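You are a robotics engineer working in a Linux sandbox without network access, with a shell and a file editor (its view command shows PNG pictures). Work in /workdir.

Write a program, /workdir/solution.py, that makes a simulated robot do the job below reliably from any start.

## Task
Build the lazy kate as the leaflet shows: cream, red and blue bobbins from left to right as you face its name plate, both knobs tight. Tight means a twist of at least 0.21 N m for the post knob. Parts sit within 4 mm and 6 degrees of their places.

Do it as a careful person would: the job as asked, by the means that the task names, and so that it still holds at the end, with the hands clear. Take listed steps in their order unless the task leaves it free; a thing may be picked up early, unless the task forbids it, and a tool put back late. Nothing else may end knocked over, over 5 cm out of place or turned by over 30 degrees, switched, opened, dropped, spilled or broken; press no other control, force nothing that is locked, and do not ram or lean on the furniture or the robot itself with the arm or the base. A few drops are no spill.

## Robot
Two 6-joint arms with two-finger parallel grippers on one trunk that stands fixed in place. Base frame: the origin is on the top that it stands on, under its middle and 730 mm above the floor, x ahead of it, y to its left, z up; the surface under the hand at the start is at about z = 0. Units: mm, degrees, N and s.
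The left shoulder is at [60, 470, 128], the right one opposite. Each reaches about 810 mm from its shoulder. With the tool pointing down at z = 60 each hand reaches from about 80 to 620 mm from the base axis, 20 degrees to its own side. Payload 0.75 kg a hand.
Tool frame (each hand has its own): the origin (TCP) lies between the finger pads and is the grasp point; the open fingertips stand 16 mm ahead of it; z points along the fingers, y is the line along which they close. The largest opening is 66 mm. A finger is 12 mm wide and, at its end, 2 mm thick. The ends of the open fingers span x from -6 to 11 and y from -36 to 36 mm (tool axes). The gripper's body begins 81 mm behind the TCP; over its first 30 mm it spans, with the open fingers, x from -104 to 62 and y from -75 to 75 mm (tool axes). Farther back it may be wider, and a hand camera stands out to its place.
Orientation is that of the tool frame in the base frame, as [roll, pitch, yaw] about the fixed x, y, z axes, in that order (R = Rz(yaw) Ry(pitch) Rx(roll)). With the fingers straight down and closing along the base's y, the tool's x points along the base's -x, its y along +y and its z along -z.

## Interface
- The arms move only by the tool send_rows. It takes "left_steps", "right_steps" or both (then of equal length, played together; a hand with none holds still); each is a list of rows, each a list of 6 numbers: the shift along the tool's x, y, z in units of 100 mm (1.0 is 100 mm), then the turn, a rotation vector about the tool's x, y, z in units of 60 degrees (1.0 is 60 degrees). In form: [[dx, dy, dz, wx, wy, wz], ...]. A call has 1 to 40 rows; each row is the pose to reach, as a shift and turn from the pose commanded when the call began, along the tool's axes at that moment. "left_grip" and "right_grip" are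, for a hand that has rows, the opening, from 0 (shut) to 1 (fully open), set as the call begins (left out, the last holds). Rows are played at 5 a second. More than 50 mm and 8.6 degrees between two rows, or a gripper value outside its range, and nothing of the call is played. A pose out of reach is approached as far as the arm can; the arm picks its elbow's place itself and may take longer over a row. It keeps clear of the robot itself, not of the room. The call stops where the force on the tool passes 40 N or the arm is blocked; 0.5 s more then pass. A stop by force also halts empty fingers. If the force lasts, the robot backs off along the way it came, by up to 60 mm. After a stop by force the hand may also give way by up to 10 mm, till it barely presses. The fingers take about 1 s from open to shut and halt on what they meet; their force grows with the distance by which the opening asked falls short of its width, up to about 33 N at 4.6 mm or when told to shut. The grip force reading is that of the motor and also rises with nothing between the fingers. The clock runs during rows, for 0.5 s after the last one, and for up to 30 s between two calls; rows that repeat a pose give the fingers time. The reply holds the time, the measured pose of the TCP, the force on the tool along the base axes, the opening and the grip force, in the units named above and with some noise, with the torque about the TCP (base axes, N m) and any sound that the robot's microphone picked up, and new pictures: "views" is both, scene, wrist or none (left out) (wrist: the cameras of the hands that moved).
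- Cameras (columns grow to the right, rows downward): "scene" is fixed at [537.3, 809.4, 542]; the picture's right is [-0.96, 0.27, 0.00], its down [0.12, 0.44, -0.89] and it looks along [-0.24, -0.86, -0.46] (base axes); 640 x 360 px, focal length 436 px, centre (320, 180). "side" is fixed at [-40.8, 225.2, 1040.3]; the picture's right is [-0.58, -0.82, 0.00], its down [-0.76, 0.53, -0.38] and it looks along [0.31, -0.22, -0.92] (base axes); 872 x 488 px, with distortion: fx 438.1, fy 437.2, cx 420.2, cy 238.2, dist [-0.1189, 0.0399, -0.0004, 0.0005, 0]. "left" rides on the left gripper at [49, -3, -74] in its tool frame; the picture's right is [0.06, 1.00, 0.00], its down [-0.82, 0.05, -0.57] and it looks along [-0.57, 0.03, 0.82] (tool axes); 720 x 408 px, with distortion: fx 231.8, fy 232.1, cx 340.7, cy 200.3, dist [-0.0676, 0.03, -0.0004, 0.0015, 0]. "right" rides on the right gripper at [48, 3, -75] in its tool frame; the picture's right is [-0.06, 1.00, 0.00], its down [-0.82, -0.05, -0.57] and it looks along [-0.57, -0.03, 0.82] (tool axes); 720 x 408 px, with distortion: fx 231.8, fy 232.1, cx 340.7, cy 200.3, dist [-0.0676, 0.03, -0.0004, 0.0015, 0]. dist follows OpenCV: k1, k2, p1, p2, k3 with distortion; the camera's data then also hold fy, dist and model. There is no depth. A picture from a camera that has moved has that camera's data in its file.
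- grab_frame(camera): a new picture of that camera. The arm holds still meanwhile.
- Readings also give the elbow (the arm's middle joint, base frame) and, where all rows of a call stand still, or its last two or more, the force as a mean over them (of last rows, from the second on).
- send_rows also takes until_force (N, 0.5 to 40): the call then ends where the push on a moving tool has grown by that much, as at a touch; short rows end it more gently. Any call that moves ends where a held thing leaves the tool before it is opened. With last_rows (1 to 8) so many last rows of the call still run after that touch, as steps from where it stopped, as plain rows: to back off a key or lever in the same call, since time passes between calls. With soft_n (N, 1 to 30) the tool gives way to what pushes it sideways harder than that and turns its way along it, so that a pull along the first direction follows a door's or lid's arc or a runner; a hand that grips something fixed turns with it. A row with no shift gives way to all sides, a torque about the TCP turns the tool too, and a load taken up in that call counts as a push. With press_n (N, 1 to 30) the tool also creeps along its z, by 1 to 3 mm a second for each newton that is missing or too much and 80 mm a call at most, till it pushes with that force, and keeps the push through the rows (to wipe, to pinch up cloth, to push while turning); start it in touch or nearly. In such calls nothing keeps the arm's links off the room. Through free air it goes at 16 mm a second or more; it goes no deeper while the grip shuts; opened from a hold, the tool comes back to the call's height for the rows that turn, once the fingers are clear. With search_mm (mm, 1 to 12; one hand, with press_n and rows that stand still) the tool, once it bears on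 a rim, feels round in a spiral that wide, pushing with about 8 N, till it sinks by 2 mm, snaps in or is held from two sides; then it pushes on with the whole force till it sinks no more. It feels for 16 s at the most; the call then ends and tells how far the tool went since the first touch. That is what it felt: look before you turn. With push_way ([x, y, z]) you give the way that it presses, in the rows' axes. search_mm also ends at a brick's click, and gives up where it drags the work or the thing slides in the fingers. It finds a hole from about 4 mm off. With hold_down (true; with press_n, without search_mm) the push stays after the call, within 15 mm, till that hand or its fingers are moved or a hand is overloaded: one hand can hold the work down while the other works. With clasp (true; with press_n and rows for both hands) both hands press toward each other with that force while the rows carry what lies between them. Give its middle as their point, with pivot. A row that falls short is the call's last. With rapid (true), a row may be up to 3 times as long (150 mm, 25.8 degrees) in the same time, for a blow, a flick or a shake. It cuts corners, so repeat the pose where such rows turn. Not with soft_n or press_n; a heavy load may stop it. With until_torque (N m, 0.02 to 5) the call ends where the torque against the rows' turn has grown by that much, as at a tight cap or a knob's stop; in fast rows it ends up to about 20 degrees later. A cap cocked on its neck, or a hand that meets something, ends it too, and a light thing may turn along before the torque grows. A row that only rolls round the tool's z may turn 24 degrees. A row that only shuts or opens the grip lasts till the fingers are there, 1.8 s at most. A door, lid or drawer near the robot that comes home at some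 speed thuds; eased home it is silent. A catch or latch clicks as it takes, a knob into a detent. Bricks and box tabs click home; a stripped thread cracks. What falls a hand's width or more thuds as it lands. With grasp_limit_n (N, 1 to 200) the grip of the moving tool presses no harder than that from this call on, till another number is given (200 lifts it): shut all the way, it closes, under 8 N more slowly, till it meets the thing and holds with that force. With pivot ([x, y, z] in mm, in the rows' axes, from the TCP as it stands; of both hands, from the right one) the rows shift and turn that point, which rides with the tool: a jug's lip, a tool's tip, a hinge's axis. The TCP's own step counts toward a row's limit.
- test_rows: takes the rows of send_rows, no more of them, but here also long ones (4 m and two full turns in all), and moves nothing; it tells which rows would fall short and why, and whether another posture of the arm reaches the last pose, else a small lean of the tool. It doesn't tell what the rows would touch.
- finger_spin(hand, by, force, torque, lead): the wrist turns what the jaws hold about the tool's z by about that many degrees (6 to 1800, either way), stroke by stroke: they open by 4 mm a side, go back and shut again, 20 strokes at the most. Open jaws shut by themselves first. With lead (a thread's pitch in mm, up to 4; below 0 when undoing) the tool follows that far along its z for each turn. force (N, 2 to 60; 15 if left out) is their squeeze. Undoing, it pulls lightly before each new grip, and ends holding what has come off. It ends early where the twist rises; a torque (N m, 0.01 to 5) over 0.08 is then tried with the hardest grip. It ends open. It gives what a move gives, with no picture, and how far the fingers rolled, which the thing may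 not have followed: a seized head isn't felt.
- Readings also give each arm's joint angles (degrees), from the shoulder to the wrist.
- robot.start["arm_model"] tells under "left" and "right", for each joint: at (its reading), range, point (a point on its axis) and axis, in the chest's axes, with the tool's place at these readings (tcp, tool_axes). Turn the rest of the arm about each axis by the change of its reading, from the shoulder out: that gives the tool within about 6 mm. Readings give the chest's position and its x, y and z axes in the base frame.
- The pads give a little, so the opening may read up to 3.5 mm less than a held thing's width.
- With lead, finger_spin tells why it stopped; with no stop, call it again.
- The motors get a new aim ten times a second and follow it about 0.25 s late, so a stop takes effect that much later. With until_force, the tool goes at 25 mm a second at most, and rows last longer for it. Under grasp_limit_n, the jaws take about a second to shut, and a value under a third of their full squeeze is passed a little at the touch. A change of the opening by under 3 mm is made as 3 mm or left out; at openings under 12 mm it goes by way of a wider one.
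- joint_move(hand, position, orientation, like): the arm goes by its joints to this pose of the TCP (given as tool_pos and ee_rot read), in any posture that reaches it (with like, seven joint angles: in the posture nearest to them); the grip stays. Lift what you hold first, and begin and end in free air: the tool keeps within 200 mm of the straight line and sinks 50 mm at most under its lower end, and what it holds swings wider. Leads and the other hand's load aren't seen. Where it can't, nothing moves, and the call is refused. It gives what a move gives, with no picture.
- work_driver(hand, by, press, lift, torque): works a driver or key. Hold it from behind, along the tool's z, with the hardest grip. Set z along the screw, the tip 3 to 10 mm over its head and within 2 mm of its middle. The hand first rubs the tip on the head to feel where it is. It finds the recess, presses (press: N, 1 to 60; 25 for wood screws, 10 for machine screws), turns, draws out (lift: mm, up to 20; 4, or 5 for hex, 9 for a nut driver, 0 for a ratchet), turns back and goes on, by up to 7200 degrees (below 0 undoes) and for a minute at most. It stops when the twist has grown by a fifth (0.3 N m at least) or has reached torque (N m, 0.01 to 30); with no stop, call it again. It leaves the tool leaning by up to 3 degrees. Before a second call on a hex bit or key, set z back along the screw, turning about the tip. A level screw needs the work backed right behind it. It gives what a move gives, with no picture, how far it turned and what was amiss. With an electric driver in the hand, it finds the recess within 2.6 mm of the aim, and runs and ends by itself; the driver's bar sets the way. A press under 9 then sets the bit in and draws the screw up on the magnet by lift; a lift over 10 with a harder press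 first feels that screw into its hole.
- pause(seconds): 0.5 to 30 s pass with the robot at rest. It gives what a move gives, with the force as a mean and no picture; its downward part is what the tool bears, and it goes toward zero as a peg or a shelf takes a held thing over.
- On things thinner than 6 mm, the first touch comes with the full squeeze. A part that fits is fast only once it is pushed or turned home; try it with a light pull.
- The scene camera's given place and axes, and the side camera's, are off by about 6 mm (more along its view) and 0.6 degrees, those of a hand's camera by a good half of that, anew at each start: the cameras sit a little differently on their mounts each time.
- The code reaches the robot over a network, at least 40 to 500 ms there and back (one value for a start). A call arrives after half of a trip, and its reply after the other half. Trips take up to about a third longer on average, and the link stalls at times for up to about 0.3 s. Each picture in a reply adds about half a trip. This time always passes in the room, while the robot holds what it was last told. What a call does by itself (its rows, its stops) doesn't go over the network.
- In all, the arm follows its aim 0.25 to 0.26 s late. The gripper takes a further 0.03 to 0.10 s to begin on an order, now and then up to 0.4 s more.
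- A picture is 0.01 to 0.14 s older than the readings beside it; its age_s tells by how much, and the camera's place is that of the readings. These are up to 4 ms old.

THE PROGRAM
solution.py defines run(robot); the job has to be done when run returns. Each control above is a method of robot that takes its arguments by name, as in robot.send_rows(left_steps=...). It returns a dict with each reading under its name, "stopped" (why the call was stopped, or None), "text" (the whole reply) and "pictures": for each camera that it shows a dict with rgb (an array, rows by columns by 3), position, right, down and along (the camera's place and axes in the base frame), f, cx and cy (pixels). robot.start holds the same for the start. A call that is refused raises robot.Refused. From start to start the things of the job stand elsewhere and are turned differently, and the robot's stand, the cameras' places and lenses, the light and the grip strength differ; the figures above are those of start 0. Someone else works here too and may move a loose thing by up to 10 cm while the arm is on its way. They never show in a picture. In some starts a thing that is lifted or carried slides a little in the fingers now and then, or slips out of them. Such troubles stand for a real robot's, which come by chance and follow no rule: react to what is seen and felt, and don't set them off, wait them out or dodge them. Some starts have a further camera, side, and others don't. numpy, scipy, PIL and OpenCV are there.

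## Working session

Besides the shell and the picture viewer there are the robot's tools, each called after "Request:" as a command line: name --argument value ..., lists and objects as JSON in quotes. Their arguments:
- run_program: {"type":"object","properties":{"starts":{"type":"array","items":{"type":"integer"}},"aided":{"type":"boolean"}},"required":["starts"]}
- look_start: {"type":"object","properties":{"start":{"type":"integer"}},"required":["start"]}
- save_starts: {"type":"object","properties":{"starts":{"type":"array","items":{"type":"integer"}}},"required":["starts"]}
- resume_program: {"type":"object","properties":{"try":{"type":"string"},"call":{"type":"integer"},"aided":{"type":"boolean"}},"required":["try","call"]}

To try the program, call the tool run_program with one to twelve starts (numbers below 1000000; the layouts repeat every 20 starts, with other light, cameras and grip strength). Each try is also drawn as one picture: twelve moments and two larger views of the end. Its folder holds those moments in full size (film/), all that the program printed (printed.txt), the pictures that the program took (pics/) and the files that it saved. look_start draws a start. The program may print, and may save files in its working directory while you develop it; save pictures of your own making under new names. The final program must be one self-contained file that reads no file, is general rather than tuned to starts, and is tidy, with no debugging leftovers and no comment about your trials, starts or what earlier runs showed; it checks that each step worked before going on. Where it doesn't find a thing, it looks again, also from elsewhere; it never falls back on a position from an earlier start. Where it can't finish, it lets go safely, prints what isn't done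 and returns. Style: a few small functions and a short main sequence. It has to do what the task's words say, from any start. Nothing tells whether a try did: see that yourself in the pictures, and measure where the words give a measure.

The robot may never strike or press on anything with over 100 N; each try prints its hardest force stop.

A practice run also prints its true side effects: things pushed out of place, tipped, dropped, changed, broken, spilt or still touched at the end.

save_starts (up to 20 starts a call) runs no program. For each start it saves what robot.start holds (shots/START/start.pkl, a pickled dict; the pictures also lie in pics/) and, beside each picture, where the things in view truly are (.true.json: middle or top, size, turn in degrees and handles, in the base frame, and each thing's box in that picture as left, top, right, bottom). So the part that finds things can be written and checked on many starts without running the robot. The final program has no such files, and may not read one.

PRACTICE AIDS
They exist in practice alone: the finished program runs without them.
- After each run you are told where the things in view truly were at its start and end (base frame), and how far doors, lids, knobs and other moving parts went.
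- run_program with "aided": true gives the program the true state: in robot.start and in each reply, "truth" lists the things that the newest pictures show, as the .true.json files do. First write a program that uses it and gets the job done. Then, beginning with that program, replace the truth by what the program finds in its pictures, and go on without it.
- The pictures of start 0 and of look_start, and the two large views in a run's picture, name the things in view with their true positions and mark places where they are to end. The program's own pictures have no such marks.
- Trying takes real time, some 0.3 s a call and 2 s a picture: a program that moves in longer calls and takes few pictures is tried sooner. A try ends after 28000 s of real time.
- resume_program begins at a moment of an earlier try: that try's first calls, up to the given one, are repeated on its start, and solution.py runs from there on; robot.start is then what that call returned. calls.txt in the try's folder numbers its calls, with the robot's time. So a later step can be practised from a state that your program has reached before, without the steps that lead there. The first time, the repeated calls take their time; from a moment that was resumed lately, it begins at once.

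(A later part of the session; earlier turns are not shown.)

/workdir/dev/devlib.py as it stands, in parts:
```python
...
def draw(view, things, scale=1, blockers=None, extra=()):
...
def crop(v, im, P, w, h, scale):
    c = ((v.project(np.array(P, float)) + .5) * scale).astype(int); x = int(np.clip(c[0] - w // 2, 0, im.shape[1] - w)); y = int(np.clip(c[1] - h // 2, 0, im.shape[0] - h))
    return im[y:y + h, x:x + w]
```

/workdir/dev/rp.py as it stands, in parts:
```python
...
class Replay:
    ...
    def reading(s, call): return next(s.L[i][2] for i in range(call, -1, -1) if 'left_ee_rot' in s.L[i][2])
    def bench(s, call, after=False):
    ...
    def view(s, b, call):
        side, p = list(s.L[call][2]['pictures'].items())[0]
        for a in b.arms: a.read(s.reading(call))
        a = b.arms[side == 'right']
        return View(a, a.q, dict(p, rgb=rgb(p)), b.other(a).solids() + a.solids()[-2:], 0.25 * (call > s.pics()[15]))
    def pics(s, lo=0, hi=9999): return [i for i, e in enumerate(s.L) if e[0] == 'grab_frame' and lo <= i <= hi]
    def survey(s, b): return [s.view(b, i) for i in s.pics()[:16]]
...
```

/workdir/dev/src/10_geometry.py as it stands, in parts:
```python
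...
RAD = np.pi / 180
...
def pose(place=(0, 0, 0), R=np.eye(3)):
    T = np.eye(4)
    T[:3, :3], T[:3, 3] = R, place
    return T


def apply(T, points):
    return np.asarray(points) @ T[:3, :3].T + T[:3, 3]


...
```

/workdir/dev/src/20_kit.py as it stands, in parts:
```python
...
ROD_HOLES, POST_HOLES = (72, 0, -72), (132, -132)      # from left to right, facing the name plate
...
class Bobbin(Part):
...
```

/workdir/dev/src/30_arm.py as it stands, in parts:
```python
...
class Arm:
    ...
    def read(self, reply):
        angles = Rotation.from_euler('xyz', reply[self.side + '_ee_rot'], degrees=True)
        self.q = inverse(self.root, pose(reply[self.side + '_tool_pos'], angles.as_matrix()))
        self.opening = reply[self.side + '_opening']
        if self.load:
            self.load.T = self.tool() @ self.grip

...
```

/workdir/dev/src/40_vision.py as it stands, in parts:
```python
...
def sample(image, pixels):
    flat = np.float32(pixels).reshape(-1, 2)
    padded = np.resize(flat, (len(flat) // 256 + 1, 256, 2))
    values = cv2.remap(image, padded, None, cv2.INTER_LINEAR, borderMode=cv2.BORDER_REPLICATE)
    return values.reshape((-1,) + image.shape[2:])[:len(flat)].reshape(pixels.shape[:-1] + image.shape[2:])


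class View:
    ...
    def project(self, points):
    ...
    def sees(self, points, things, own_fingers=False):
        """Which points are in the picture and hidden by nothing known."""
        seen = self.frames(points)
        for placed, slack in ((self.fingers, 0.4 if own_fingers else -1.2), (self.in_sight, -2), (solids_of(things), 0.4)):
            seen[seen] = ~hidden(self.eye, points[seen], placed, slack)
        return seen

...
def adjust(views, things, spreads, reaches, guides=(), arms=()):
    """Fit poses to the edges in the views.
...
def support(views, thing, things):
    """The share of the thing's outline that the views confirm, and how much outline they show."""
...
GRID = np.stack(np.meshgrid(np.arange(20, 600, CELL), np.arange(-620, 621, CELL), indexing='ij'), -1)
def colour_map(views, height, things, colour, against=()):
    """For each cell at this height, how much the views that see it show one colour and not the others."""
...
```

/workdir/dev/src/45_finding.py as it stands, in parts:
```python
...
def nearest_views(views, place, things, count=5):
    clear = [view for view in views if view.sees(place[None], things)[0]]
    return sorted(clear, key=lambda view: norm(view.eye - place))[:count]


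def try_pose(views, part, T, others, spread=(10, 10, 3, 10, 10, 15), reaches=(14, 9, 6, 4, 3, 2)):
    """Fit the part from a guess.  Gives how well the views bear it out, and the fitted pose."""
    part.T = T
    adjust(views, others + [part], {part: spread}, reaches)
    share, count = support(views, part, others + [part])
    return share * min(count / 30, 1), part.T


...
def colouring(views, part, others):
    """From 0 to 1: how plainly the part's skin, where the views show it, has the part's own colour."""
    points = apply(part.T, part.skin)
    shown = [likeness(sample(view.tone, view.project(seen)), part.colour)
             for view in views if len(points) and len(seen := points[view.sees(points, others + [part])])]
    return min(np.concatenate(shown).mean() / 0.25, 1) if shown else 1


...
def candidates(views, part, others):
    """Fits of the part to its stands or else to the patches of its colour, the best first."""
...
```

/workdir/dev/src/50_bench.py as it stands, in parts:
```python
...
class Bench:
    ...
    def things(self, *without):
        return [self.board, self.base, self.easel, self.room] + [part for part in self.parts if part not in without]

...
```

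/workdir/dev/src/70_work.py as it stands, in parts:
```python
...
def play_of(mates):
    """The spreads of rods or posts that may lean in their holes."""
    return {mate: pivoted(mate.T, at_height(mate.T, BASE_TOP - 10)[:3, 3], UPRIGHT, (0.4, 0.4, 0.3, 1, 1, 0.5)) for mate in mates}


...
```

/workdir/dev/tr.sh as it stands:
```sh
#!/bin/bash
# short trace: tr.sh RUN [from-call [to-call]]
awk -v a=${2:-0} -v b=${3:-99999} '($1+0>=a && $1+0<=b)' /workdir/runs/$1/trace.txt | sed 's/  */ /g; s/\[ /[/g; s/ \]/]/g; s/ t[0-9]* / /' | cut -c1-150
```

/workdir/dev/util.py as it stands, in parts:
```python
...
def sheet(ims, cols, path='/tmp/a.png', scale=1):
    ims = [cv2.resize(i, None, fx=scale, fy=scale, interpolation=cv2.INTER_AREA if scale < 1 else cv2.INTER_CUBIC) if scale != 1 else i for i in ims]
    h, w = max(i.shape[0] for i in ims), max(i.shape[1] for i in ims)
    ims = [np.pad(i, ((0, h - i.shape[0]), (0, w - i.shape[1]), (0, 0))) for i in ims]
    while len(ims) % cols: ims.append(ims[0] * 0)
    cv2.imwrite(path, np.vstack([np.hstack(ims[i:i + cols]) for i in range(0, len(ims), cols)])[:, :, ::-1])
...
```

```bash
cd /workdir/dev; export OMP_NUM_THREADS=1; cat > t30.py <<'E'
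from rp import *
import sys
for run, calls in [('020_start105',(471,472,474,475)),('020_start117',(448,449,453,454)),('020_start104',None),('016_start58',None),('016_start55',None),('020_start108',None),('020_start103',None),('020_start118',None)]:
    R = Replay(run)
    if calls is None:
        # last pictures before the first 168.5 sink
        tr=[l for l in open('/workdir/runs/%s/trace.txt'%run)]
        k=next(int(l.split()[0]) for l in tr if 'sink' in l and '168.50' in l)
        calls=R.pics(0,k)[-4:]
    b = R.bench(calls[-1], True)
    rail = next(p for p in b.parts if p.name=='rail')
    rods = sorted([p for p in b.parts if p.name=='rod'], key=lambda p:-p.T[1,3]); posts=sorted([p for p in b.parts if p.name=='post'], key=lambda p:-p.T[1,3])
    def tops(): return ' '.join(str((apply(inv(b.base.T), apply(m.T, Z*77))[:2]-(0,y)).round(1)) for m,y in zip(rods+posts, ROD_HOLES+POST_HOLES))
    print(run, calls, 'before', tops(), 'rail', apply(inv(b.base.T), rail.T[:3,3]).round(1))
    views=[R.view(b,c) for c in calls[-2:]]
    for a in b.arms: a.read(R.reading(calls[-1]))
    adjust(views, b.things(), play_of(rods+posts), (8,5,3,2,2), [b.base])
    print('   after', tops(), [tuple(np.round(support([v], m, b.things()),2)) for m in rods for v in views])
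E
python3 t30.py; python3 rp.py 020_start105 474 475 490 491 495 496
```

```text
020_start105 (471, 472, 474, 475) before [-0.4 -0.5] [ 2.  -1.1] [-0.7  0.1] [-0.4  0.2] [2.2 0.4] rail [  0.5   0.4 190.2]
   after [ 0.2 -0.2] [ 2.9 -1.5] [-0.3  0.8] [-0.5  0.2] [2.2 0.4] [(np.float64(0.0), np.float64(0.0)), (np.float64(0.72), np.float64(12.0)), (np.float64(0.0), np.float64(0.0)), (np.float64(0.64), np.float64(17.0)), (np.float64(0.0), np.float64(0.0)), (np.float64(0.81), np.float64(17.0))]
020_start117 (448, 449, 453, 454) before [ 1.2 -1.4] [-0.   0.2] [0.6 0.4] [-0.4 -0.3] [ 1.6 -0.6] rail [  1.7  -0.6 190.4]
   after [ 1.  -1.1] [-0.2  0.4] [0.8 0.2] [-0.3 -0.3] [ 1.5 -0.7] [(np.float64(0.0), np.float64(0.0)), (np.float64(0.83), np.float64(16.0)), (np.float64(0.0), np.float64(0.0)), (np.float64(0.78), np.float64(18.0)), (np.float64(0.0), np.float64(0.0)), (np.float64(0.65), np.float64(21.0))]
020_start104 [456, 457, 461, 462] before [ 1.8 -2.1] [ 1. -1.] [-2.2 -1.1] [-0.2  2.7] [-0.3  0.6] rail [ -0.2   1.3 190.5]
   after [ 2.4 -2.5] [0.9 0.1] [-1.2 -0.3] [-0.6  2.7] [-0.3  0.6] [(np.float64(0.0), np.float64(0.0)), (np.float64(0.85), np.float64(22.0)), (np.float64(0.0), np.float64(0.0)), (np.float64(0.9), np.float64(27.0)), (np.float64(0.0), np.float64(0.0)), (np.float64(0.94), np.float64(28.0))]
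016_start58 [521, 522, 526, 527] before [ 0.3 -0.9] [-0.7 -0.5] [-0.5 -0.2] [0.2 0.2] [ 0.3 -1.1] rail [ -0.   -0.2 190.7]
   after [0.3 0. ] [-0.1 -0.4] [-0.5 -0.3] [0.7 0.2] [ 0.7 -1.2] [(np.float64(0.0), np.float64(0.0)), (np.float64(0.73), np.float64(21.0)), (np.float64(0.0), np.float64(0.0)), (np.float64(0.56), np.float64(20.0)), (np.float64(0.0), np.float64(0.0)), (np.float64(0.89), np.float64(18.0))]
016_start55 [442, 443, 448, 449] before [-0.6  0. ] [-0.6 -0.8] [0.1 0.8] [-1.2  0.1] [-1.3 -2.7] rail [ -1.   -1.1 190.6]
   after [0.1 0.3] [ 0.2 -0.1] [0.5 1. ] [-1.8  0. ] [-1.5 -3.2] [(np.float64(0.0), np.float64(0.0)), (np.float64(0.92), np.float64(28.0)), (np.float64(0.0), np.float64(0.0)), (np.float64(0.95), np.float64(24.0)), (np.float64(0.0), np.float64(0.0)), (np.float64(0.92), np.float64(17.0))]
020_start108 [448, 449, 454, 455] before [ 0.8 -2.2] [ 0.2 -1.3] [ 0.5 -2. ] [0.9 0.1] [ 0.8 -1.6] rail [  0.3  -1.2 189. ]
   after [ 1.1 -2.1] [ 0.2 -1.3] [ 0.  -2.4] [ 1. -0.] [ 1.  -1.7] [(np.float64(0.0), np.float64(0.0)), (np.float64(0.76), np.float64(12.0)), (np.float64(0.0), np.float64(0.0)), (np.float64(0.68), np.float64(11.0)), (np.float64(0.0), np.float64(0.0)), (np.float64(0.62), np.float64(12.0))]
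020_start103 [454, 455, 460, 461] before [ 0.5 -1. ] [ 0.3 -1.2] [-0.3 -0.1] [-0.3  0.5] [ 0.7 -0.1] rail [  0.1   0.8 191.6]
   after [ 0.4 -0.2] [ 0.3 -0.9] [-0.5  0.1] [-0.1  0.2] [ 0.6 -0.1] [(np.float64(0.0), np.float64(0.0)), (np.float64(0.63), np.float64(14.0)), (np.float64(0.0), np.float64(0.0)), (np.float64(0.67), np.float64(12.0)), (np.float64(0.0), np.float64(0.0)), (np.float64(0.65), np.float64(12.0))]
020_start118 [433, 434, 438, 439] before [ 1.2 -2.4] [ 1.  -1.4] [ 0.7 -0. ] [1.5 3.3] [-0.7  1.1] rail [  0.5   2.  191.4]
   after [ 0.6 -1.3] [0.5 0.1] [-0.2  0.8] [1.8 3.5] [-1.2  1.1] [(np.float64(0.0), np.float64(0.0)), (np.float64(0.79), np.float64(22.0)), (np.float64(0.0), np.float64(0.0)), (np.float64(0.76), np.float64(25.0)), (np.float64(0.0), np.float64(0.0)), (np.float64(0.71), np.float64(30.0))]
```

View /tmp/a.png

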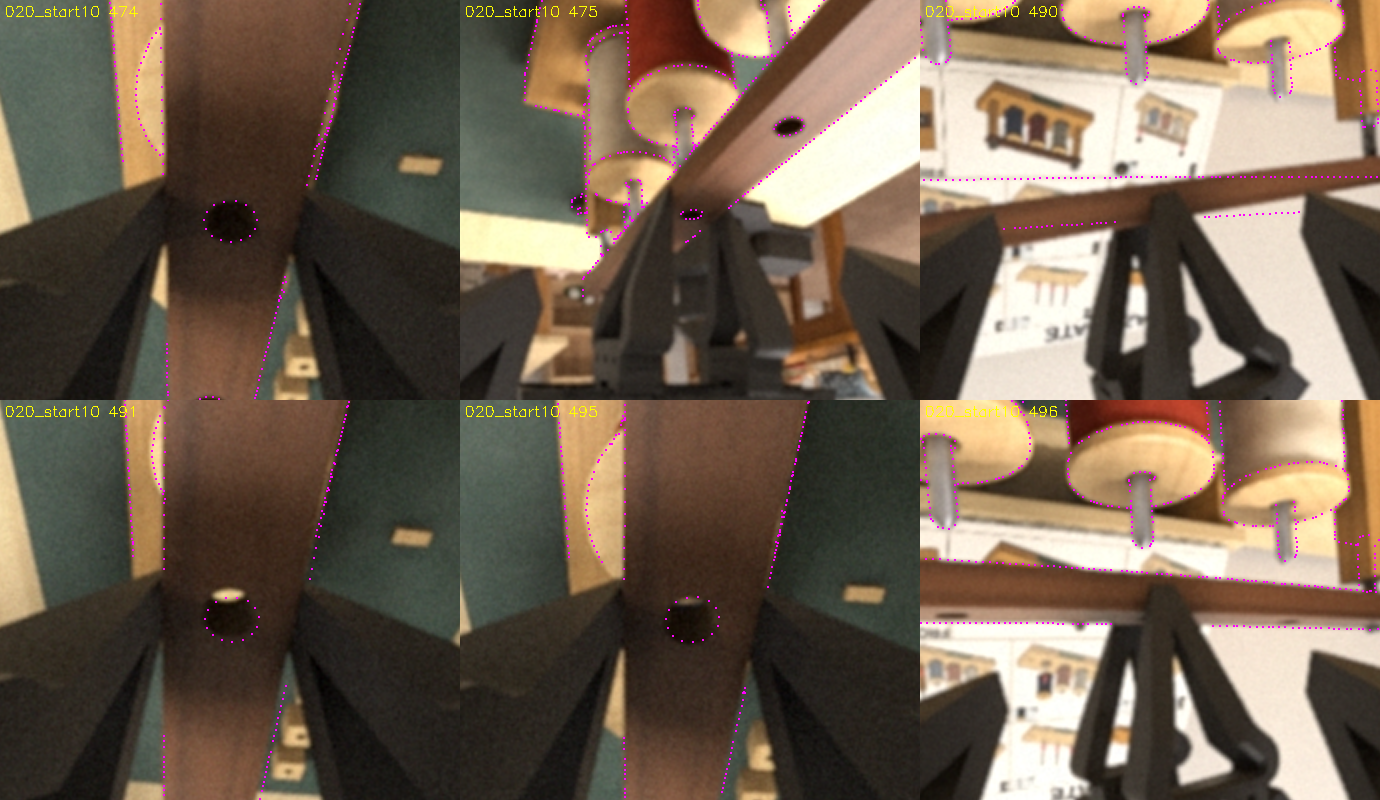

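```bash
cd /workdir/dev; ./tr.sh 020_start102 78 230 | cut -c1-170; python3 rp.py 020_start102 88-135 f
```

```text
79 seated 0.83 [0.9 0.4 -1.6 0.1 -0. 0.] []
82 PLAN rod pick_up right 0.20 [397.5 -267.5 85.7] [309.2 18.2 93.]
84 confirm rod 0.78 88 [-0.2 0. -0.7 0.2 0.2 -0.1]
88 grip [-0.2 -0.5 -0.3] [-0.2 -0.5 -0.3] 6.70
91 TROUBLE the right arm was stopped: stopped in row 6 (right hand): the held thing left the tool; the commanded pose is now the measured one
101 found rod 0.85 [249.6 -43.7 13.] 0.00
101 PLAN rod pick_up right 0.11 [398.8 -207.9 85.8] [309.2 18.2 93.]
103 confirm rod 0.79 84 [-1.1 0.3 -0.5 0.3 0.8 0.9]
108 grip [-0.9 -0.9 -1.] [-0.9 -0.9 -1.] 6.70
113 watch [161.1 153.6 161.8] -101.98
114 measure 0.78 1 [0.3 0.8 1.4 0.6 -0.3 -0.1] base [0.1 0. 0.] 0.96
120 measure 0.72 1 [-0.4 0. -0.8 0. 0. -0.1] base [0.1 0.2 0.] 0.96
125 measure 0.76 1 [0.2 -0. -0. -0. 0. -0.] base [-0. -0. 0.] 0.97
126 sink 110.00 [1.2 0.6 2.7 0.2 -0.1 -0.]
127 sink 101.00 [1.3 0.8 1.5 0.2 -0.1 -0.3]
128 sink 90.00 [1.3 1.5 2.7 0.2 -0.3 0.2]
132 seated 0.80 [-0. -0.4 -1.1 0.3 -0.3 0.] []
135 PLAN rod look_again None 0 [249.6 -43.7 13.] None
147 closer rod 0.28 [374.1 93.7 13.5] 0.02
147 closer rod 0.00 [502.6 -140.2 13.] 0.00
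152 closer rod 0.57 [179.6 312.8 4.5] -0.01
152 found rod 0.55 [179.6 312.8 4.5] 0.01
152 PLAN rod look_again None 0 [179.6 312.8 4.5] None
161 closer rod 0.00 [178.9 113.3 13.] 0.00
197 found rod 0.81 [451.6 -53.5 14.7] 0.03
197 PLAN rod look_again None 0 [451.6 -53.5 14.7] None
204 found rod 0.75 [505.4 26.8 0.1] 0.00
205 PLAN rod look_again None 0 [505.4 26.8 0.1] None
217 closer rod 0.60 [502.4 -193.3 2.2] -0.01
217 found rod 0.55 [502.4 -193.3 2.2] 0.01
217 PLAN rod look_again None 0 [502.4 -193.3 2.2] None
224 found rod 0.84 [506. 38.7 3.9] 0.02
224 PLAN rod look_again None 0 [506. 38.7 3.9] None
```

View /tmp/a.png

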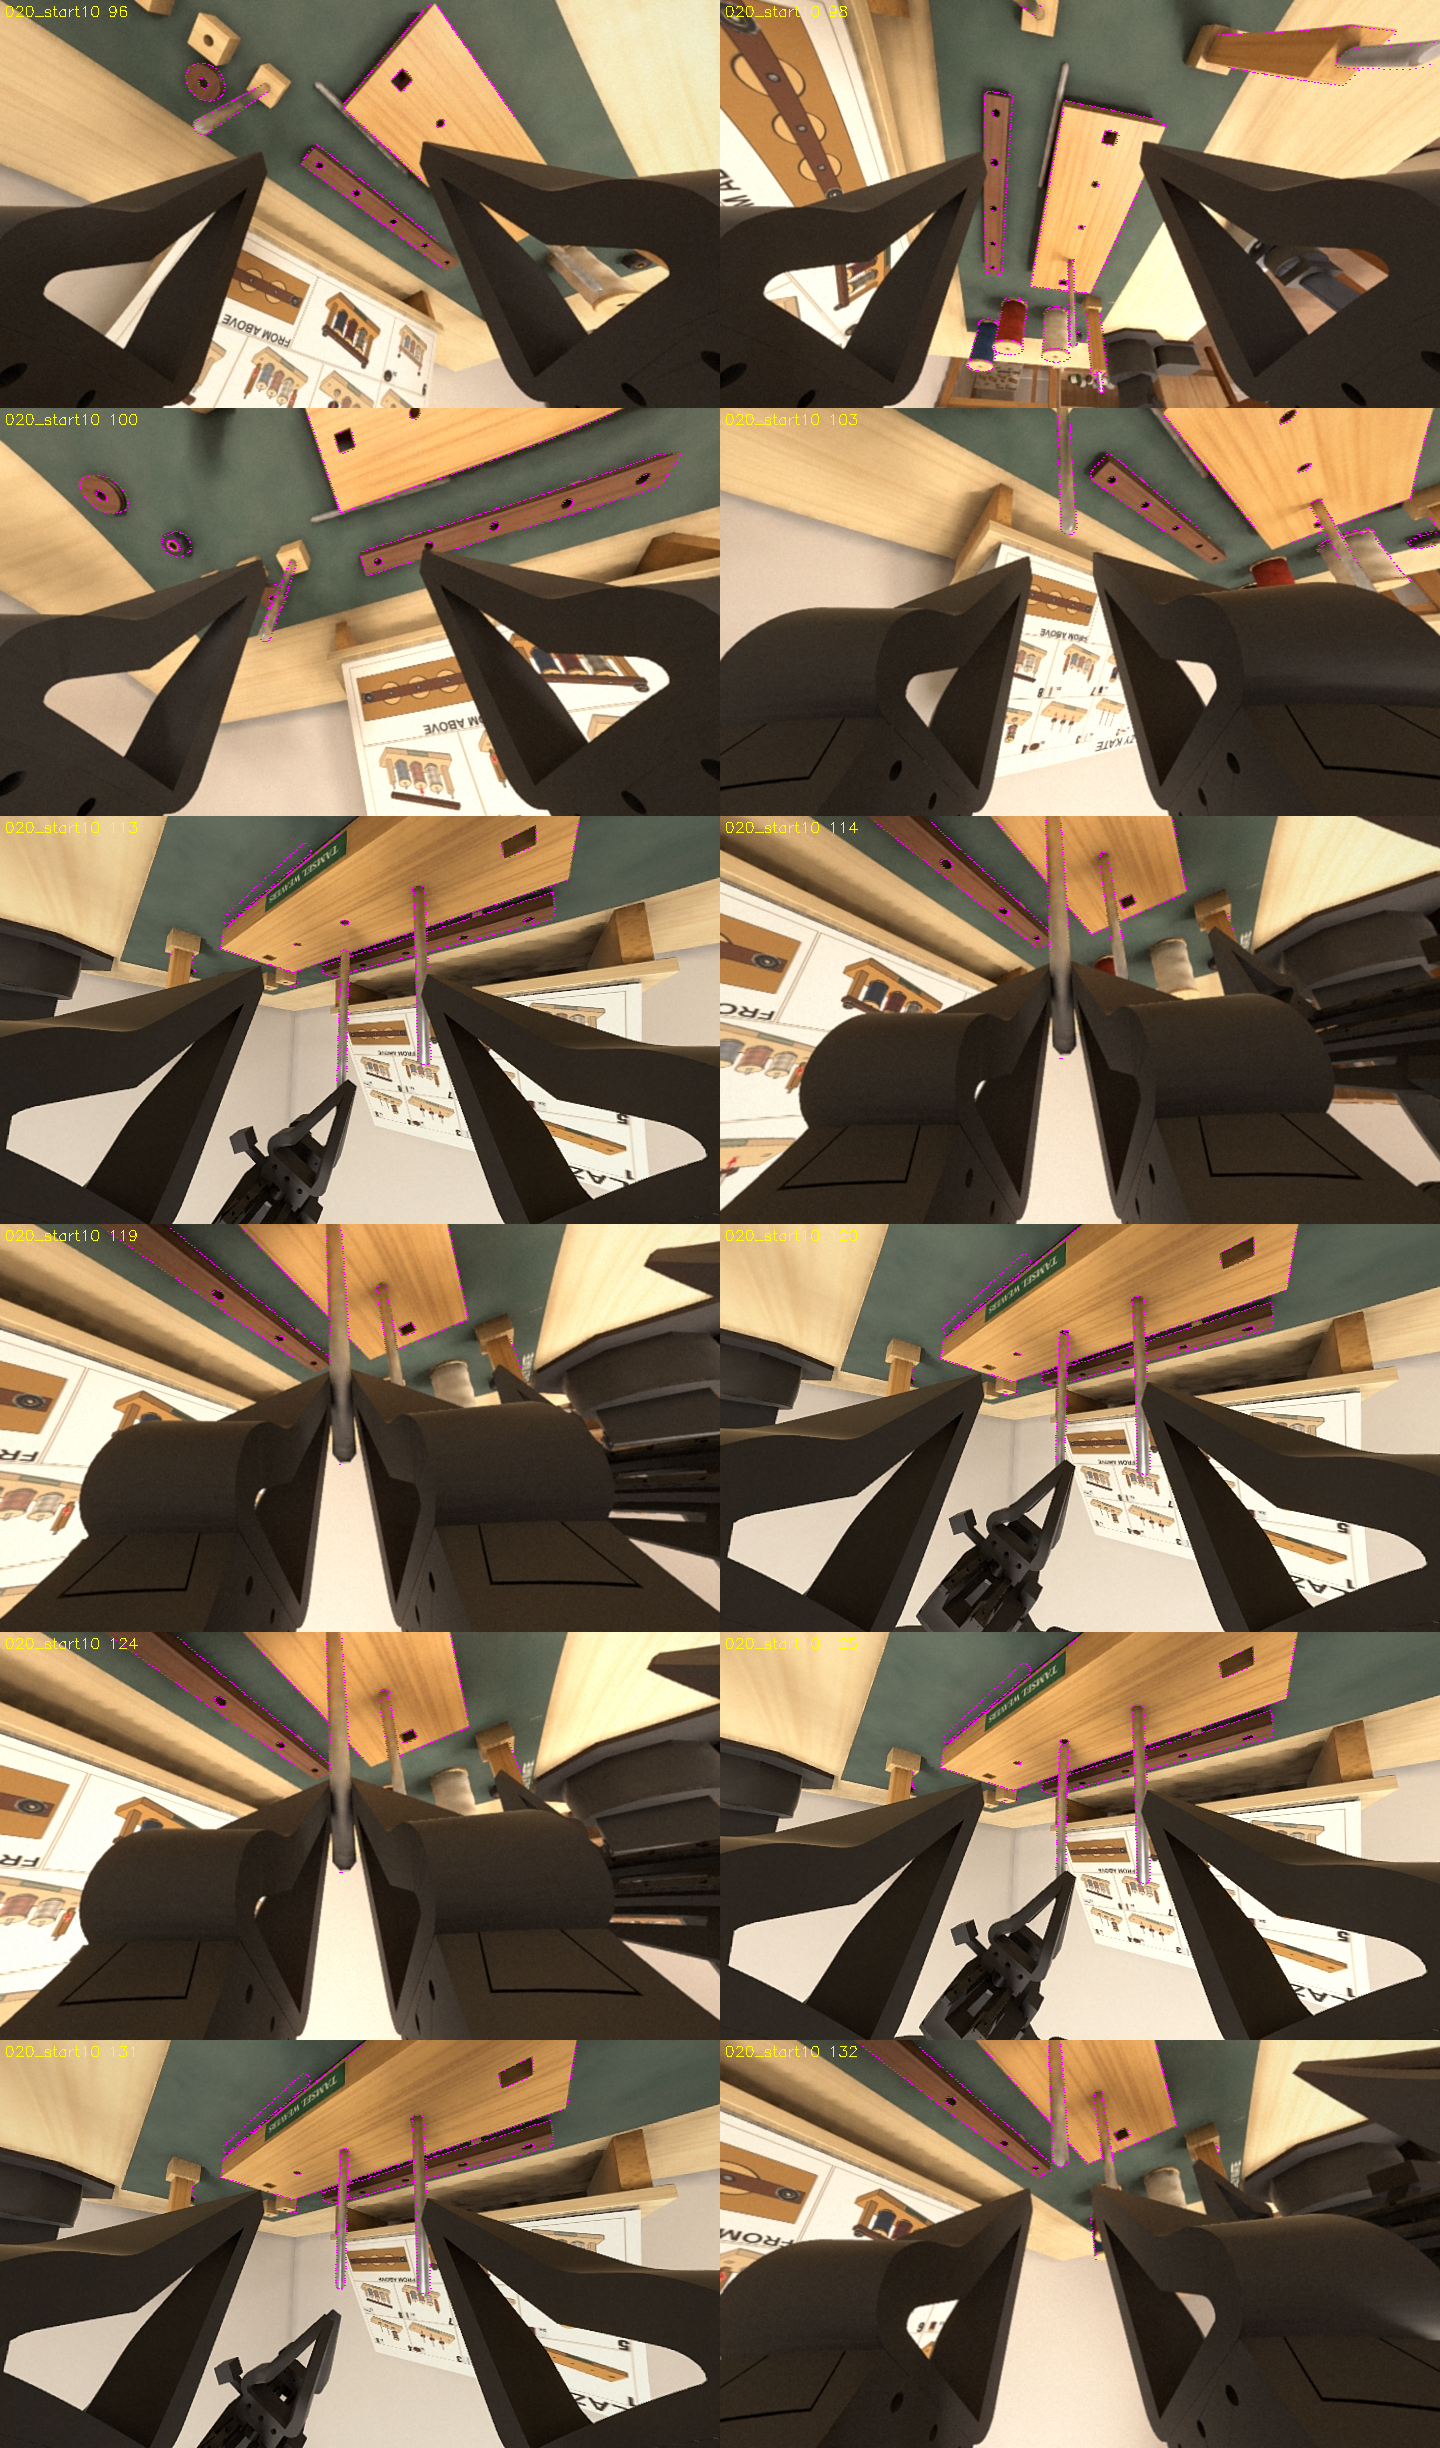

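```bash
cd /workdir/dev; for r in ../runs/01[26]_start* ../runs/020_start*; do awk -v r=$(basename $r) '/PLAN/{p=$4" "$5" "$6; pc=$1} /left the tool/{print r, $1, p, pc}' $r/trace.txt; done; ls -d ../runs/01[26]_start* ../runs/020_start* | wc -l; ./tr.sh 020_start116; ./tr.sh 020_start112
```

```text
012_start48 512 knob True left 440
012_start48 602 knob True right 520
012_start50 666 knob True right 580
012_start50 739 knob False left 727
012_start52 677 knob True right 586
012_start61 667 knob True right 589
012_start61 782 knob True right 676
012_start67 46 rail False right 37
012_start67 653 knob True right 563
012_start69 490 knob True left 483
016_start77 423 rail pick_up left 416
016_start77 534 knob restage left 525
020_start102 91 rod pick_up right 82
020_start108 472 knob pick_up left 464
36
36 found post 0.71 [233. 299.7 90.4] 1.00
36 found post 0.81 [231.2 -160.6 90.1] 1.00
36 found rod 0.76 [402. -156.5 85.7] 1.00
36 found rod 0.77 [401.6 -216.6 85.9] 1.00
36 found rod 0.75 [401.1 -276.2 86.] 1.00
36 found red bobbin 0.66 [403.9 309.4 55.6] 1.00
110 LOST a blue bobbin is nowhere to be seen
36 found post 0.67 [235.3 150.4 90.2] 1.00
36 found post 0.79 [236.5 -309.5 90.4] 1.00
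36 found rod 0.75 [406.6 -303.2 85.8] 1.00
36 found rod 0.74 [407.1 -363.6 85.9] 1.00
36 found rod 0.82 [407.5 -424.4 86.] 1.00
36 found red bobbin 0.70 [429.7 199.8 55.] 1.00
36 found blue bobbin 0.65 [357.6 307.5 56.] 1.00
44 closer cream bobbin 0.81 [240.6 270.1 55.2] 1.00
44 found cream bobbin 0.62 [240.6 270.1 55.2] 1.00
44 found rail 0.89 [478.9 -220.5 16.] 1.00
44 found whorl 0.84 [355.8 -324. 13.5] 1.00
44 found whorl 0.84 [407.6 -258.4 13.8] 1.00
44 found whorl 0.85 [283.8 -523.6 12.2] 0.88
44 found knob 0.71 [261. -352.2 17.4] 1.00
50 closer knob 0.19 [392.2 578.5 10.6] 0.83
55 closer knob 0.22 [409.9 575.8 14.9] -0.03
61 closer knob 0.30 [185.7 333. 20.6] 0.82
103 closer knob 0.19 [391. 588.8 14.2] -0.01
108 closer knob 0.17 [400.2 574.2 11.3] 0.82
113 closer knob 0.28 [158.7 576.5 13.7] -0.01
154 closer knob 0.36 [181.4 327.3 22.3] 0.02
161 closer knob 0.21 [407.5 576. 11.7] 0.81
161 LOST a knob is nowhere to be seen
```

```bash
cd /workdir/dev; ./tr.sh 020_start118 450 912 | cut -c1-150
```

```text
450 PLAN knob pick_up left 0.54 [192.2 -87.7 16.9] [300.4 149.5 175.5]
453 confirm knob 0.49 66 [-0.4 0.7 -0.6 2.7 0.4 -0.4]
453 TROUBLE the knob is not where it was
462 found knob 0.69 [193.6 -86.4 18.6] -1.00
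462 PLAN knob restage left 2.96 [149.7 342.1 9.1] [269.9 318.3 18.]
464 confirm knob 0.67 60 [-0.5 -0. 0.1 -0.2 -0.4 0.1]
470 grip [-2.3 0.8 -3.5] [-2.3 1.1 -3.1] 25.00
473 measure 0.72 10 [-5.7 3.6 -3.6 3.2 5.5 -0.] base [0. 0. 0.] 0.00
479 PLAN knob pick_up left 0.05 [269.9 318.3 18.] [300.4 149.5 175.5]
481 confirm knob 0.63 63 [3. -1.6 -0.3 -0.6 1. -0.2]
485 grip [-0.7 0.4 -0.3] [-0.7 0.4 -0.3] 25.30
490 watch [158.7 19.5 226.4] 102.95
491 measure 0.79 1 [1. -0.4 -0.8 0.8 -0.1 0.] base [0.1 0.4 0.] 0.97
497 measure 0.80 1 [0. 0.5 0.3 0.2 -0.5 0.1] base [0.2 -0.5 0.] 0.97
502 measure 0.79 1 [-0.2 -0. -0.1 0.5 -0.3 0.] base [0. 0.1 0.] 0.98
503 on stud [0.4 -0.3 6.1]
506 started [-1.6 0.4 5.7]
509 regrip 0.58 [0.1 0.3 0.3] 181.48
514 stroke 149.82 4.00 26.60 [-1.3 0.4 3.]
517 regrip 0.60 [0. -0.2 -0.9] 180.55
521 stroke 149.32 2.04 25.80 [-0.4 0.6 8.]
524 regrip 0.65 [0.2 -0.1 -0.6] 179.98
527 stroke 149.84 0.96 25.40 [-1.1 1.3 6.1]
530 regrip 0.54 [-0.1 -0.5 -0.7] 179.29
533 stroke 149.62 3.00 26.90 [-0.1 -0. 7.3]
536 regrip 0.60 [-0.1 -0.2 -1.] 178.31
539 stroke 149.47 2.97 25.40 [-1. 0.9 7.7]
542 regrip 0.64 [0.1 -0.2 -0.6] 177.75
546 stroke 149.49 4.01 25.80 [-0. -0.7 9.6]
549 regrip 0.56 [0.1 -0.1 -1.4] 176.30
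552 stroke 81.53 -17.94 26.90 [-0.1 2. 10.5]
555 regrip 0.63 [0.3 0.8 -2.7] 173.64
567 tighten [11. 21.9 24. 24.9 25.9 25.9 29.9 30.9 34.9] 3.00 25.00 [-0.7 0.2 0.7] [3.7 -1.1 14.1]
571 seated 0.66 [0. 1.3 -0.9 -0.1 0.1 0.] [array([-0.1, 0.9])]
572 PLAN knob restage right 1.53 [193.6 -86.4 18.6] [201.3 -101.9 22.5]
577 confirm knob 0.65 68 [0.4 0.2 0.6 0.2 0.8 -0.5]
581 grip [0.2 -1.9 -1.7] [0.2 -1.9 -1.7] 26.90
587 measure 0.51 10 [-2.8 -1.5 0.2 0. -3. -0.2] base [-1.4 0.9 -0.2] 0.96
594 PLAN knob restage right 6.01 [201.3 -101.9 22.5] [201.3 -101.9 22.5]
596 confirm knob 0.55 59 [-2. -3.9 -0.3 -0.3 1.7 0.8]
599 grip [-0.4 -0.4 -1.4] [-0.4 -0.4 -1.4] 26.60
604 measure 0.41 10 [0.6 0.3 2.7 -0. 2.8 -0.5] base [1.2 0.3 0.] 0.96
611 PLAN knob restage right 1.37 [201.3 -101.9 22.5] [201.3 -101.9 18.]
614 confirm knob 0.59 50 [-0.8 4.2 0.1 -0.3 1.7 -0.2]
618 grip [0.9 -0.4 -1.4] [0.9 -0.4 -1.4] 25.00
624 measure 0.47 10 [1.9 -0.8 -0.1 -0.6 -1.6 -0.] base [-1.5 0.1 -0.1] 0.97
631 PLAN knob pick_up right 0.29 [201.3 -101.9 18.] [299.5 -113.2 175.5]
634 confirm knob 0.55 60 [0.9 0.5 -0.4 -0.2 -1.8 -0.2]
638 grip [-0.2 -1.2 1.4] [-0.2 -1.2 1.4] 26.20
643 watch [202.5 49.9 295.2] -117.39
644 measure 0.60 10 [0.3 0.5 -3.8 -6.2 3.3 0.] base [0.8 0.6 0.1] 0.91
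649 watch [302.1 58.9 230.4] -133.03
650 measure 0.53 10 [0.1 -0.3 0.7 1.1 -1.8 -0.] base [0.1 0.7 0.1] 0.93
656 measure 0.54 10 [1.6 1. -1.9 6.8 -6.7 -0.1] base [0.1 0.1 0.1] 0.91
663 watch [175.6 10.6 234.4] -102.91
664 measure 0.52 10 [0.1 0.4 0.9 -2.3 0.9 0.2] base [0.3 -0.7 -0.] 0.98
670 measure 0.55 10 [-0.7 -0.3 -1.1 2.7 -1.4 0.] base [0.2 0.3 -0.] 0.88
675 measure 0.58 10 [-0.5 -0.8 1.8 -10.6 5.9 0.2] base [0. -0.4 -0.] 0.95
682 watch [304.4 61.2 228.7] -132.64
683 measure 0.56 10 [0.2 -0.6 0.4 0.7 -1.2 -0.] base [-0.4 0.3 0.1] 0.93
689 measure 0.58 10 [0.7 0.7 -1.6 5.4 -5.1 -0.2] base [0.1 0.3 0.] 0.92
696 watch [176.2 9.4 232.9] -103.08
697 measure 0.55 10 [0.1 1.7 -0. 0.9 -0.5 0.1] base [0.1 -0.3 -0.] 0.97
702 measure 0.53 10 [-0.2 -1.3 0.4 1.3 -0.7 -0.] base [0.3 0.2 -0.] 0.91
706 measure 0.53 10 [0.3 0.1 0.2 0.1 -0.1 -0.] base [0.2 -0.4 -0.] 0.96
707 on stud [0.2 0.4 4.]
711 started [-4.6 0.8 1.6]
714 regrip 0.56 [2.5 0.6 -4.7] 172.40
718 stroke 149.72 2.02 25.90 [-2.8 0.7 14.9]
721 regrip 0.47 [-1.1 -1.2 -0.4] 171.96
725 stroke 149.87 1.99 25.80 [-0.7 -1.4 15.9]
728 regrip 0.53 [-0.6 1.1 -1.6] 170.41
733 stroke 149.61 -0.97 25.90 [0.8 0.1 16.4]
736 regrip 0.53 [0.5 0.1 -0.5] 169.88
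741 stroke 149.66 -1.02 26.90 [-0.4 2.1 20.3]
744 regrip 0.54 [-1.5 1.3 -0.8] 169.07
749 stroke 149.81 -0.02 25.10 [-0.6 -2. 16.9]
752 regrip 0.60 [0. -0.3 0.5] 169.57
757 stroke 149.93 0.99 26.20 [-0.2 0.6 21.4]
760 regrip 0.55 [-0.2 0.1 -0.4] 169.15
765 stroke 149.99 -2.00 26.90 [-1. -0.9 16.7]
768 regrip 0.55 [0.4 0.7 0.8] 169.93
772 stroke 149.88 -1.99 25.30 [-0.7 -1.2 16.1]
775 regrip 0.58 [0.1 -0.4 0.5] 170.41
778 stroke 149.75 1.00 26.10 [0.5 0. 16.2]
781 regrip 0.58 [-0. 0.4 -1.1] 169.27
785 stroke 149.92 0.00 26.90 [-0.8 -0.1 18.8]
788 regrip 0.58 [0.2 0.1 1.1] 170.33
793 stroke 149.96 -1.00 25.10 [1.4 -0.7 17.]
796 regrip 0.58 [0.3 -0.6 -1.1] 169.20
801 stroke 149.99 -0.00 26.20 [-1.8 -0.5 16.5]
804 regrip 0.62 [-1. 0.2 0.2] 169.36
807 stroke 150.13 -0.01 26.90 [0.9 -0.1 19.5]
810 regrip 0.55 [0.8 0.6 -0.1] 169.28
815 stroke 149.91 -2.00 25.00 [1.1 -0.4 18.4]
815 TROUBLE a knob does not come tight
823 seated 0.21 [0.6 -0. -0.9 0.1 0.1 -0.] [array([0.2, -1.3])]
823 stuck 0.21 [302.5 -112. 181.3]
866 closer knob 0.43 [173.3 401.9 22.6] -0.10
907 closer knob 0.14 [400.7 -295.6 22.8] 0.01
912 closer knob 0.14 [397.2 -237.5 22.] 0.03
912 LOST a knob is nowhere to be seen
```

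```bash
cd /workdir/dev; export OMP_NUM_THREADS=1; cat devlib.py | head -70; cat > t31.py <<'E'
from rp import *
R = Replay('020_start116'); b = R.bench(36); views = R.survey(b)
print([p.name for p in b.parts])
part = Bobbin('blue')
for f in candidates(views, part, b.things())[:6]: print(round(f[0],2), f[1][:3,3].round(), f[1][2,2].round(2))
at=np.array([391.,500,55])
near = nearest_views(views, at, b.things()); print([views.index(v) for v in near])
s,T = try_pose(near, part, pose(at), b.things(), (10,10,2,6,6,15)); print(s, T[:3,3], colouring(near, part, b.things()))
sheet([crop(v, draw(v, [part], 2, b.things()+[part]), at, 460, 400, 2) for v in near], 3)
sc = colour_map(views, 7+46+5, b.things(), 'blue'); print(sc.max(), GRID.reshape(-1,2)[sc.argmax()])
for v in near:
    pts=apply(part.T, part.skin); seen=pts[v.sees(pts, b.things()+[part])]
    if len(seen): print(np.median(sample(v.tone, v.project(seen)),0).round(2), v.arm.green)
E
python3 t31.py
```

```text
import glob, pickle, json, numpy as np, cv2, sys
np.set_printoptions(precision=2, suppress=True, linewidth=200)
from util import *
def source(upto=99): return ''.join(open(f).read() for f in sorted(glob.glob('/workdir/dev/src/*.py')) if int(f.split('/')[-1][:2]) <= upto)
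def truth(s):
    T = {}
    for f in glob.glob(f'/workdir/shots/{s % 20}/pics/*.true.json'):
        for t in json.load(open(f))['things']: T[(t['name'], tuple(t['centre']))] = t
    return list(T.values())
class Fake:
    def __init__(s, start): s.start = start
def draw(view, things, scale=1, blockers=None, extra=()):
    im = cv2.resize(view.rgb, None, fx=scale, fy=scale, interpolation=cv2.INTER_CUBIC)
    def dots(P, col):
        for u in view.project(P):
            x, y = ((u + .5) * scale - .5).round().astype(int); im[max(y, 0):y + 1 + (scale > 1), max(x, 0):x + 2] = col
    for b in things:
        rows = view.outline(b, things if blockers is None else blockers)
        dots(b.edges[rows, :3] @ b.T[:3, :3].T + b.T[:3, 3], (255, 0, 255))
    for sol, T in extra:
        P = sol.edges[:, :3] @ T[:3, :3].T + T[:3, 3]; dots(P[view.frames(P)], (0, 255, 255))
    return im
def replay_views(run, G):
    """All views of a dev run, with the calibration noted in it; each has .call and .other (the other arm's q, opening)."""
    L = load(run); robot = Fake(L[0][2]); arms = [G['Arm'](robot, s) for s in ('left', 'right')]
    nt = [r['note'] for n, kw, r in L if 'errors' in r.get('note', {})][0]
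    for a, e, g in zip(arms, nt['errors'], nt['greens']): a.error, a.green = e, g
    board, base = G['make_board'](), G['make_base'](); board.T, base.T = nt['board'], nt['base']
    V = {}
    for i, (n, kw, r) in enumerate(L):
        if 'left_ee_rot' in r:
            for a in arms: a.read(r)
        for a, b in (arms, arms[::-1]):
            p = (r.get('pictures') or {}).get(a.side)
            if p and 'file' in p:
                v = G['View'](a, dict(p, rgb=rgb(p))); v.call = i; v.other = (b, b.q, b.opening); V[i] = v
    return L, arms, board, base, V
def crop(v, im, P, w, h, scale):
    c = ((v.project(np.array(P, float)) + .5) * scale).astype(int); x = int(np.clip(c[0] - w // 2, 0, im.shape[1] - w)); y = int(np.clip(c[1] - h // 2, 0, im.shape[0] - h))
    return im[y:y + h, x:x + w]
['post', 'post', 'rod', 'rod', 'rod', 'red bobbin']
0.15 [386. 470.  55.] 1.0
0.07 [390. 476.  34.] 0.06
0.06 [361. 498.  55.] 1.0
0.05 [388. 465.  36.] 0.09
0.03 [347. 474.  55.] 1.0
0.02 [ 448. -333.   34.] 0.06
[6, 0, 13, 15]
0.5366265187194925 [393.25 500.21  55.31] 1
0.7608442209862374 [384. 476.]
[ 0.07  0.23 -0.55] [-0.05 -0.23  4.64]
[-0.12  0.39 -0.58] [-0.05 -0.23  4.64]
[ 0.1   0.14 -0.61] [-0.08 -0.22  4.65]
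[ 0.16  0.17 -0.68] [-0.08 -0.22  4.65]
```

View /tmp/a.png

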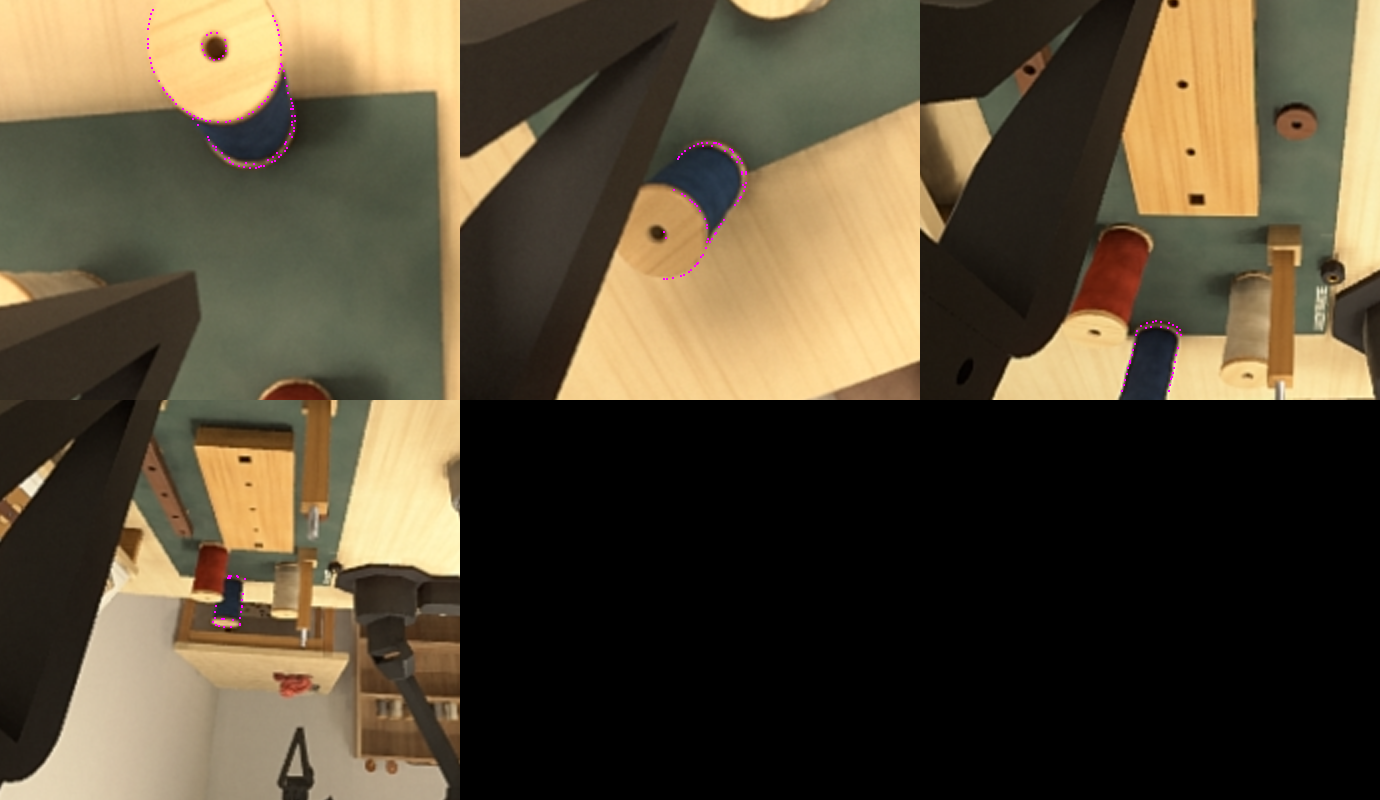

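```bash
cd /workdir/dev; export OMP_NUM_THREADS=1; cat > t32.py <<'E'
from rp import *
def tile(R,b,c,at,scale=4,size=(300,260)):
    v=R.view(b,c); im=cv2.resize(v.rgb,None,fx=scale,fy=scale,interpolation=cv2.INTER_CUBIC)
    im=crop(v,im,at,*size,scale).copy(); cv2.putText(im,'%d d%.0f s%.0f'%(c,norm(v.eye-at),np.arcsin((v.eye-at)[2]/norm(v.eye-at))/RAD),(4,16),0,0.5,(255,255,0),1); return im
R = Replay('020_start112'); b = R.bench(44); at=np.array([168.,326,11])
ims=[]
for c in R.pics(0,161):
    v=R.view(b,c)
    if v.sees(at[None],b.things())[0] and norm(v.eye-at)<380: ims.append(tile(R,b,c,at))
ims=ims[:5]+ims[-5:]
R = Replay('020_start118'); b = R.bench(453); at=np.array([192.,-87,18])
ims+= [tile(R,b,c,at) for c in R.pics(451,462)]
for c in R.pics(643,650)[:4]:
    bb=R.bench(c,True); ims.append(tile(R,bb,c,next(a.load for a in bb.arms if a.load).T[:3,3]))
for c in R.pics(490,491)[:2]:
    bb=R.bench(c,True); ims.append(tile(R,bb,c,next(a.load for a in bb.arms if a.load).T[:3,3]))
sheet(ims,5)
E
python3 t32.py
```

```text
(no output)
```

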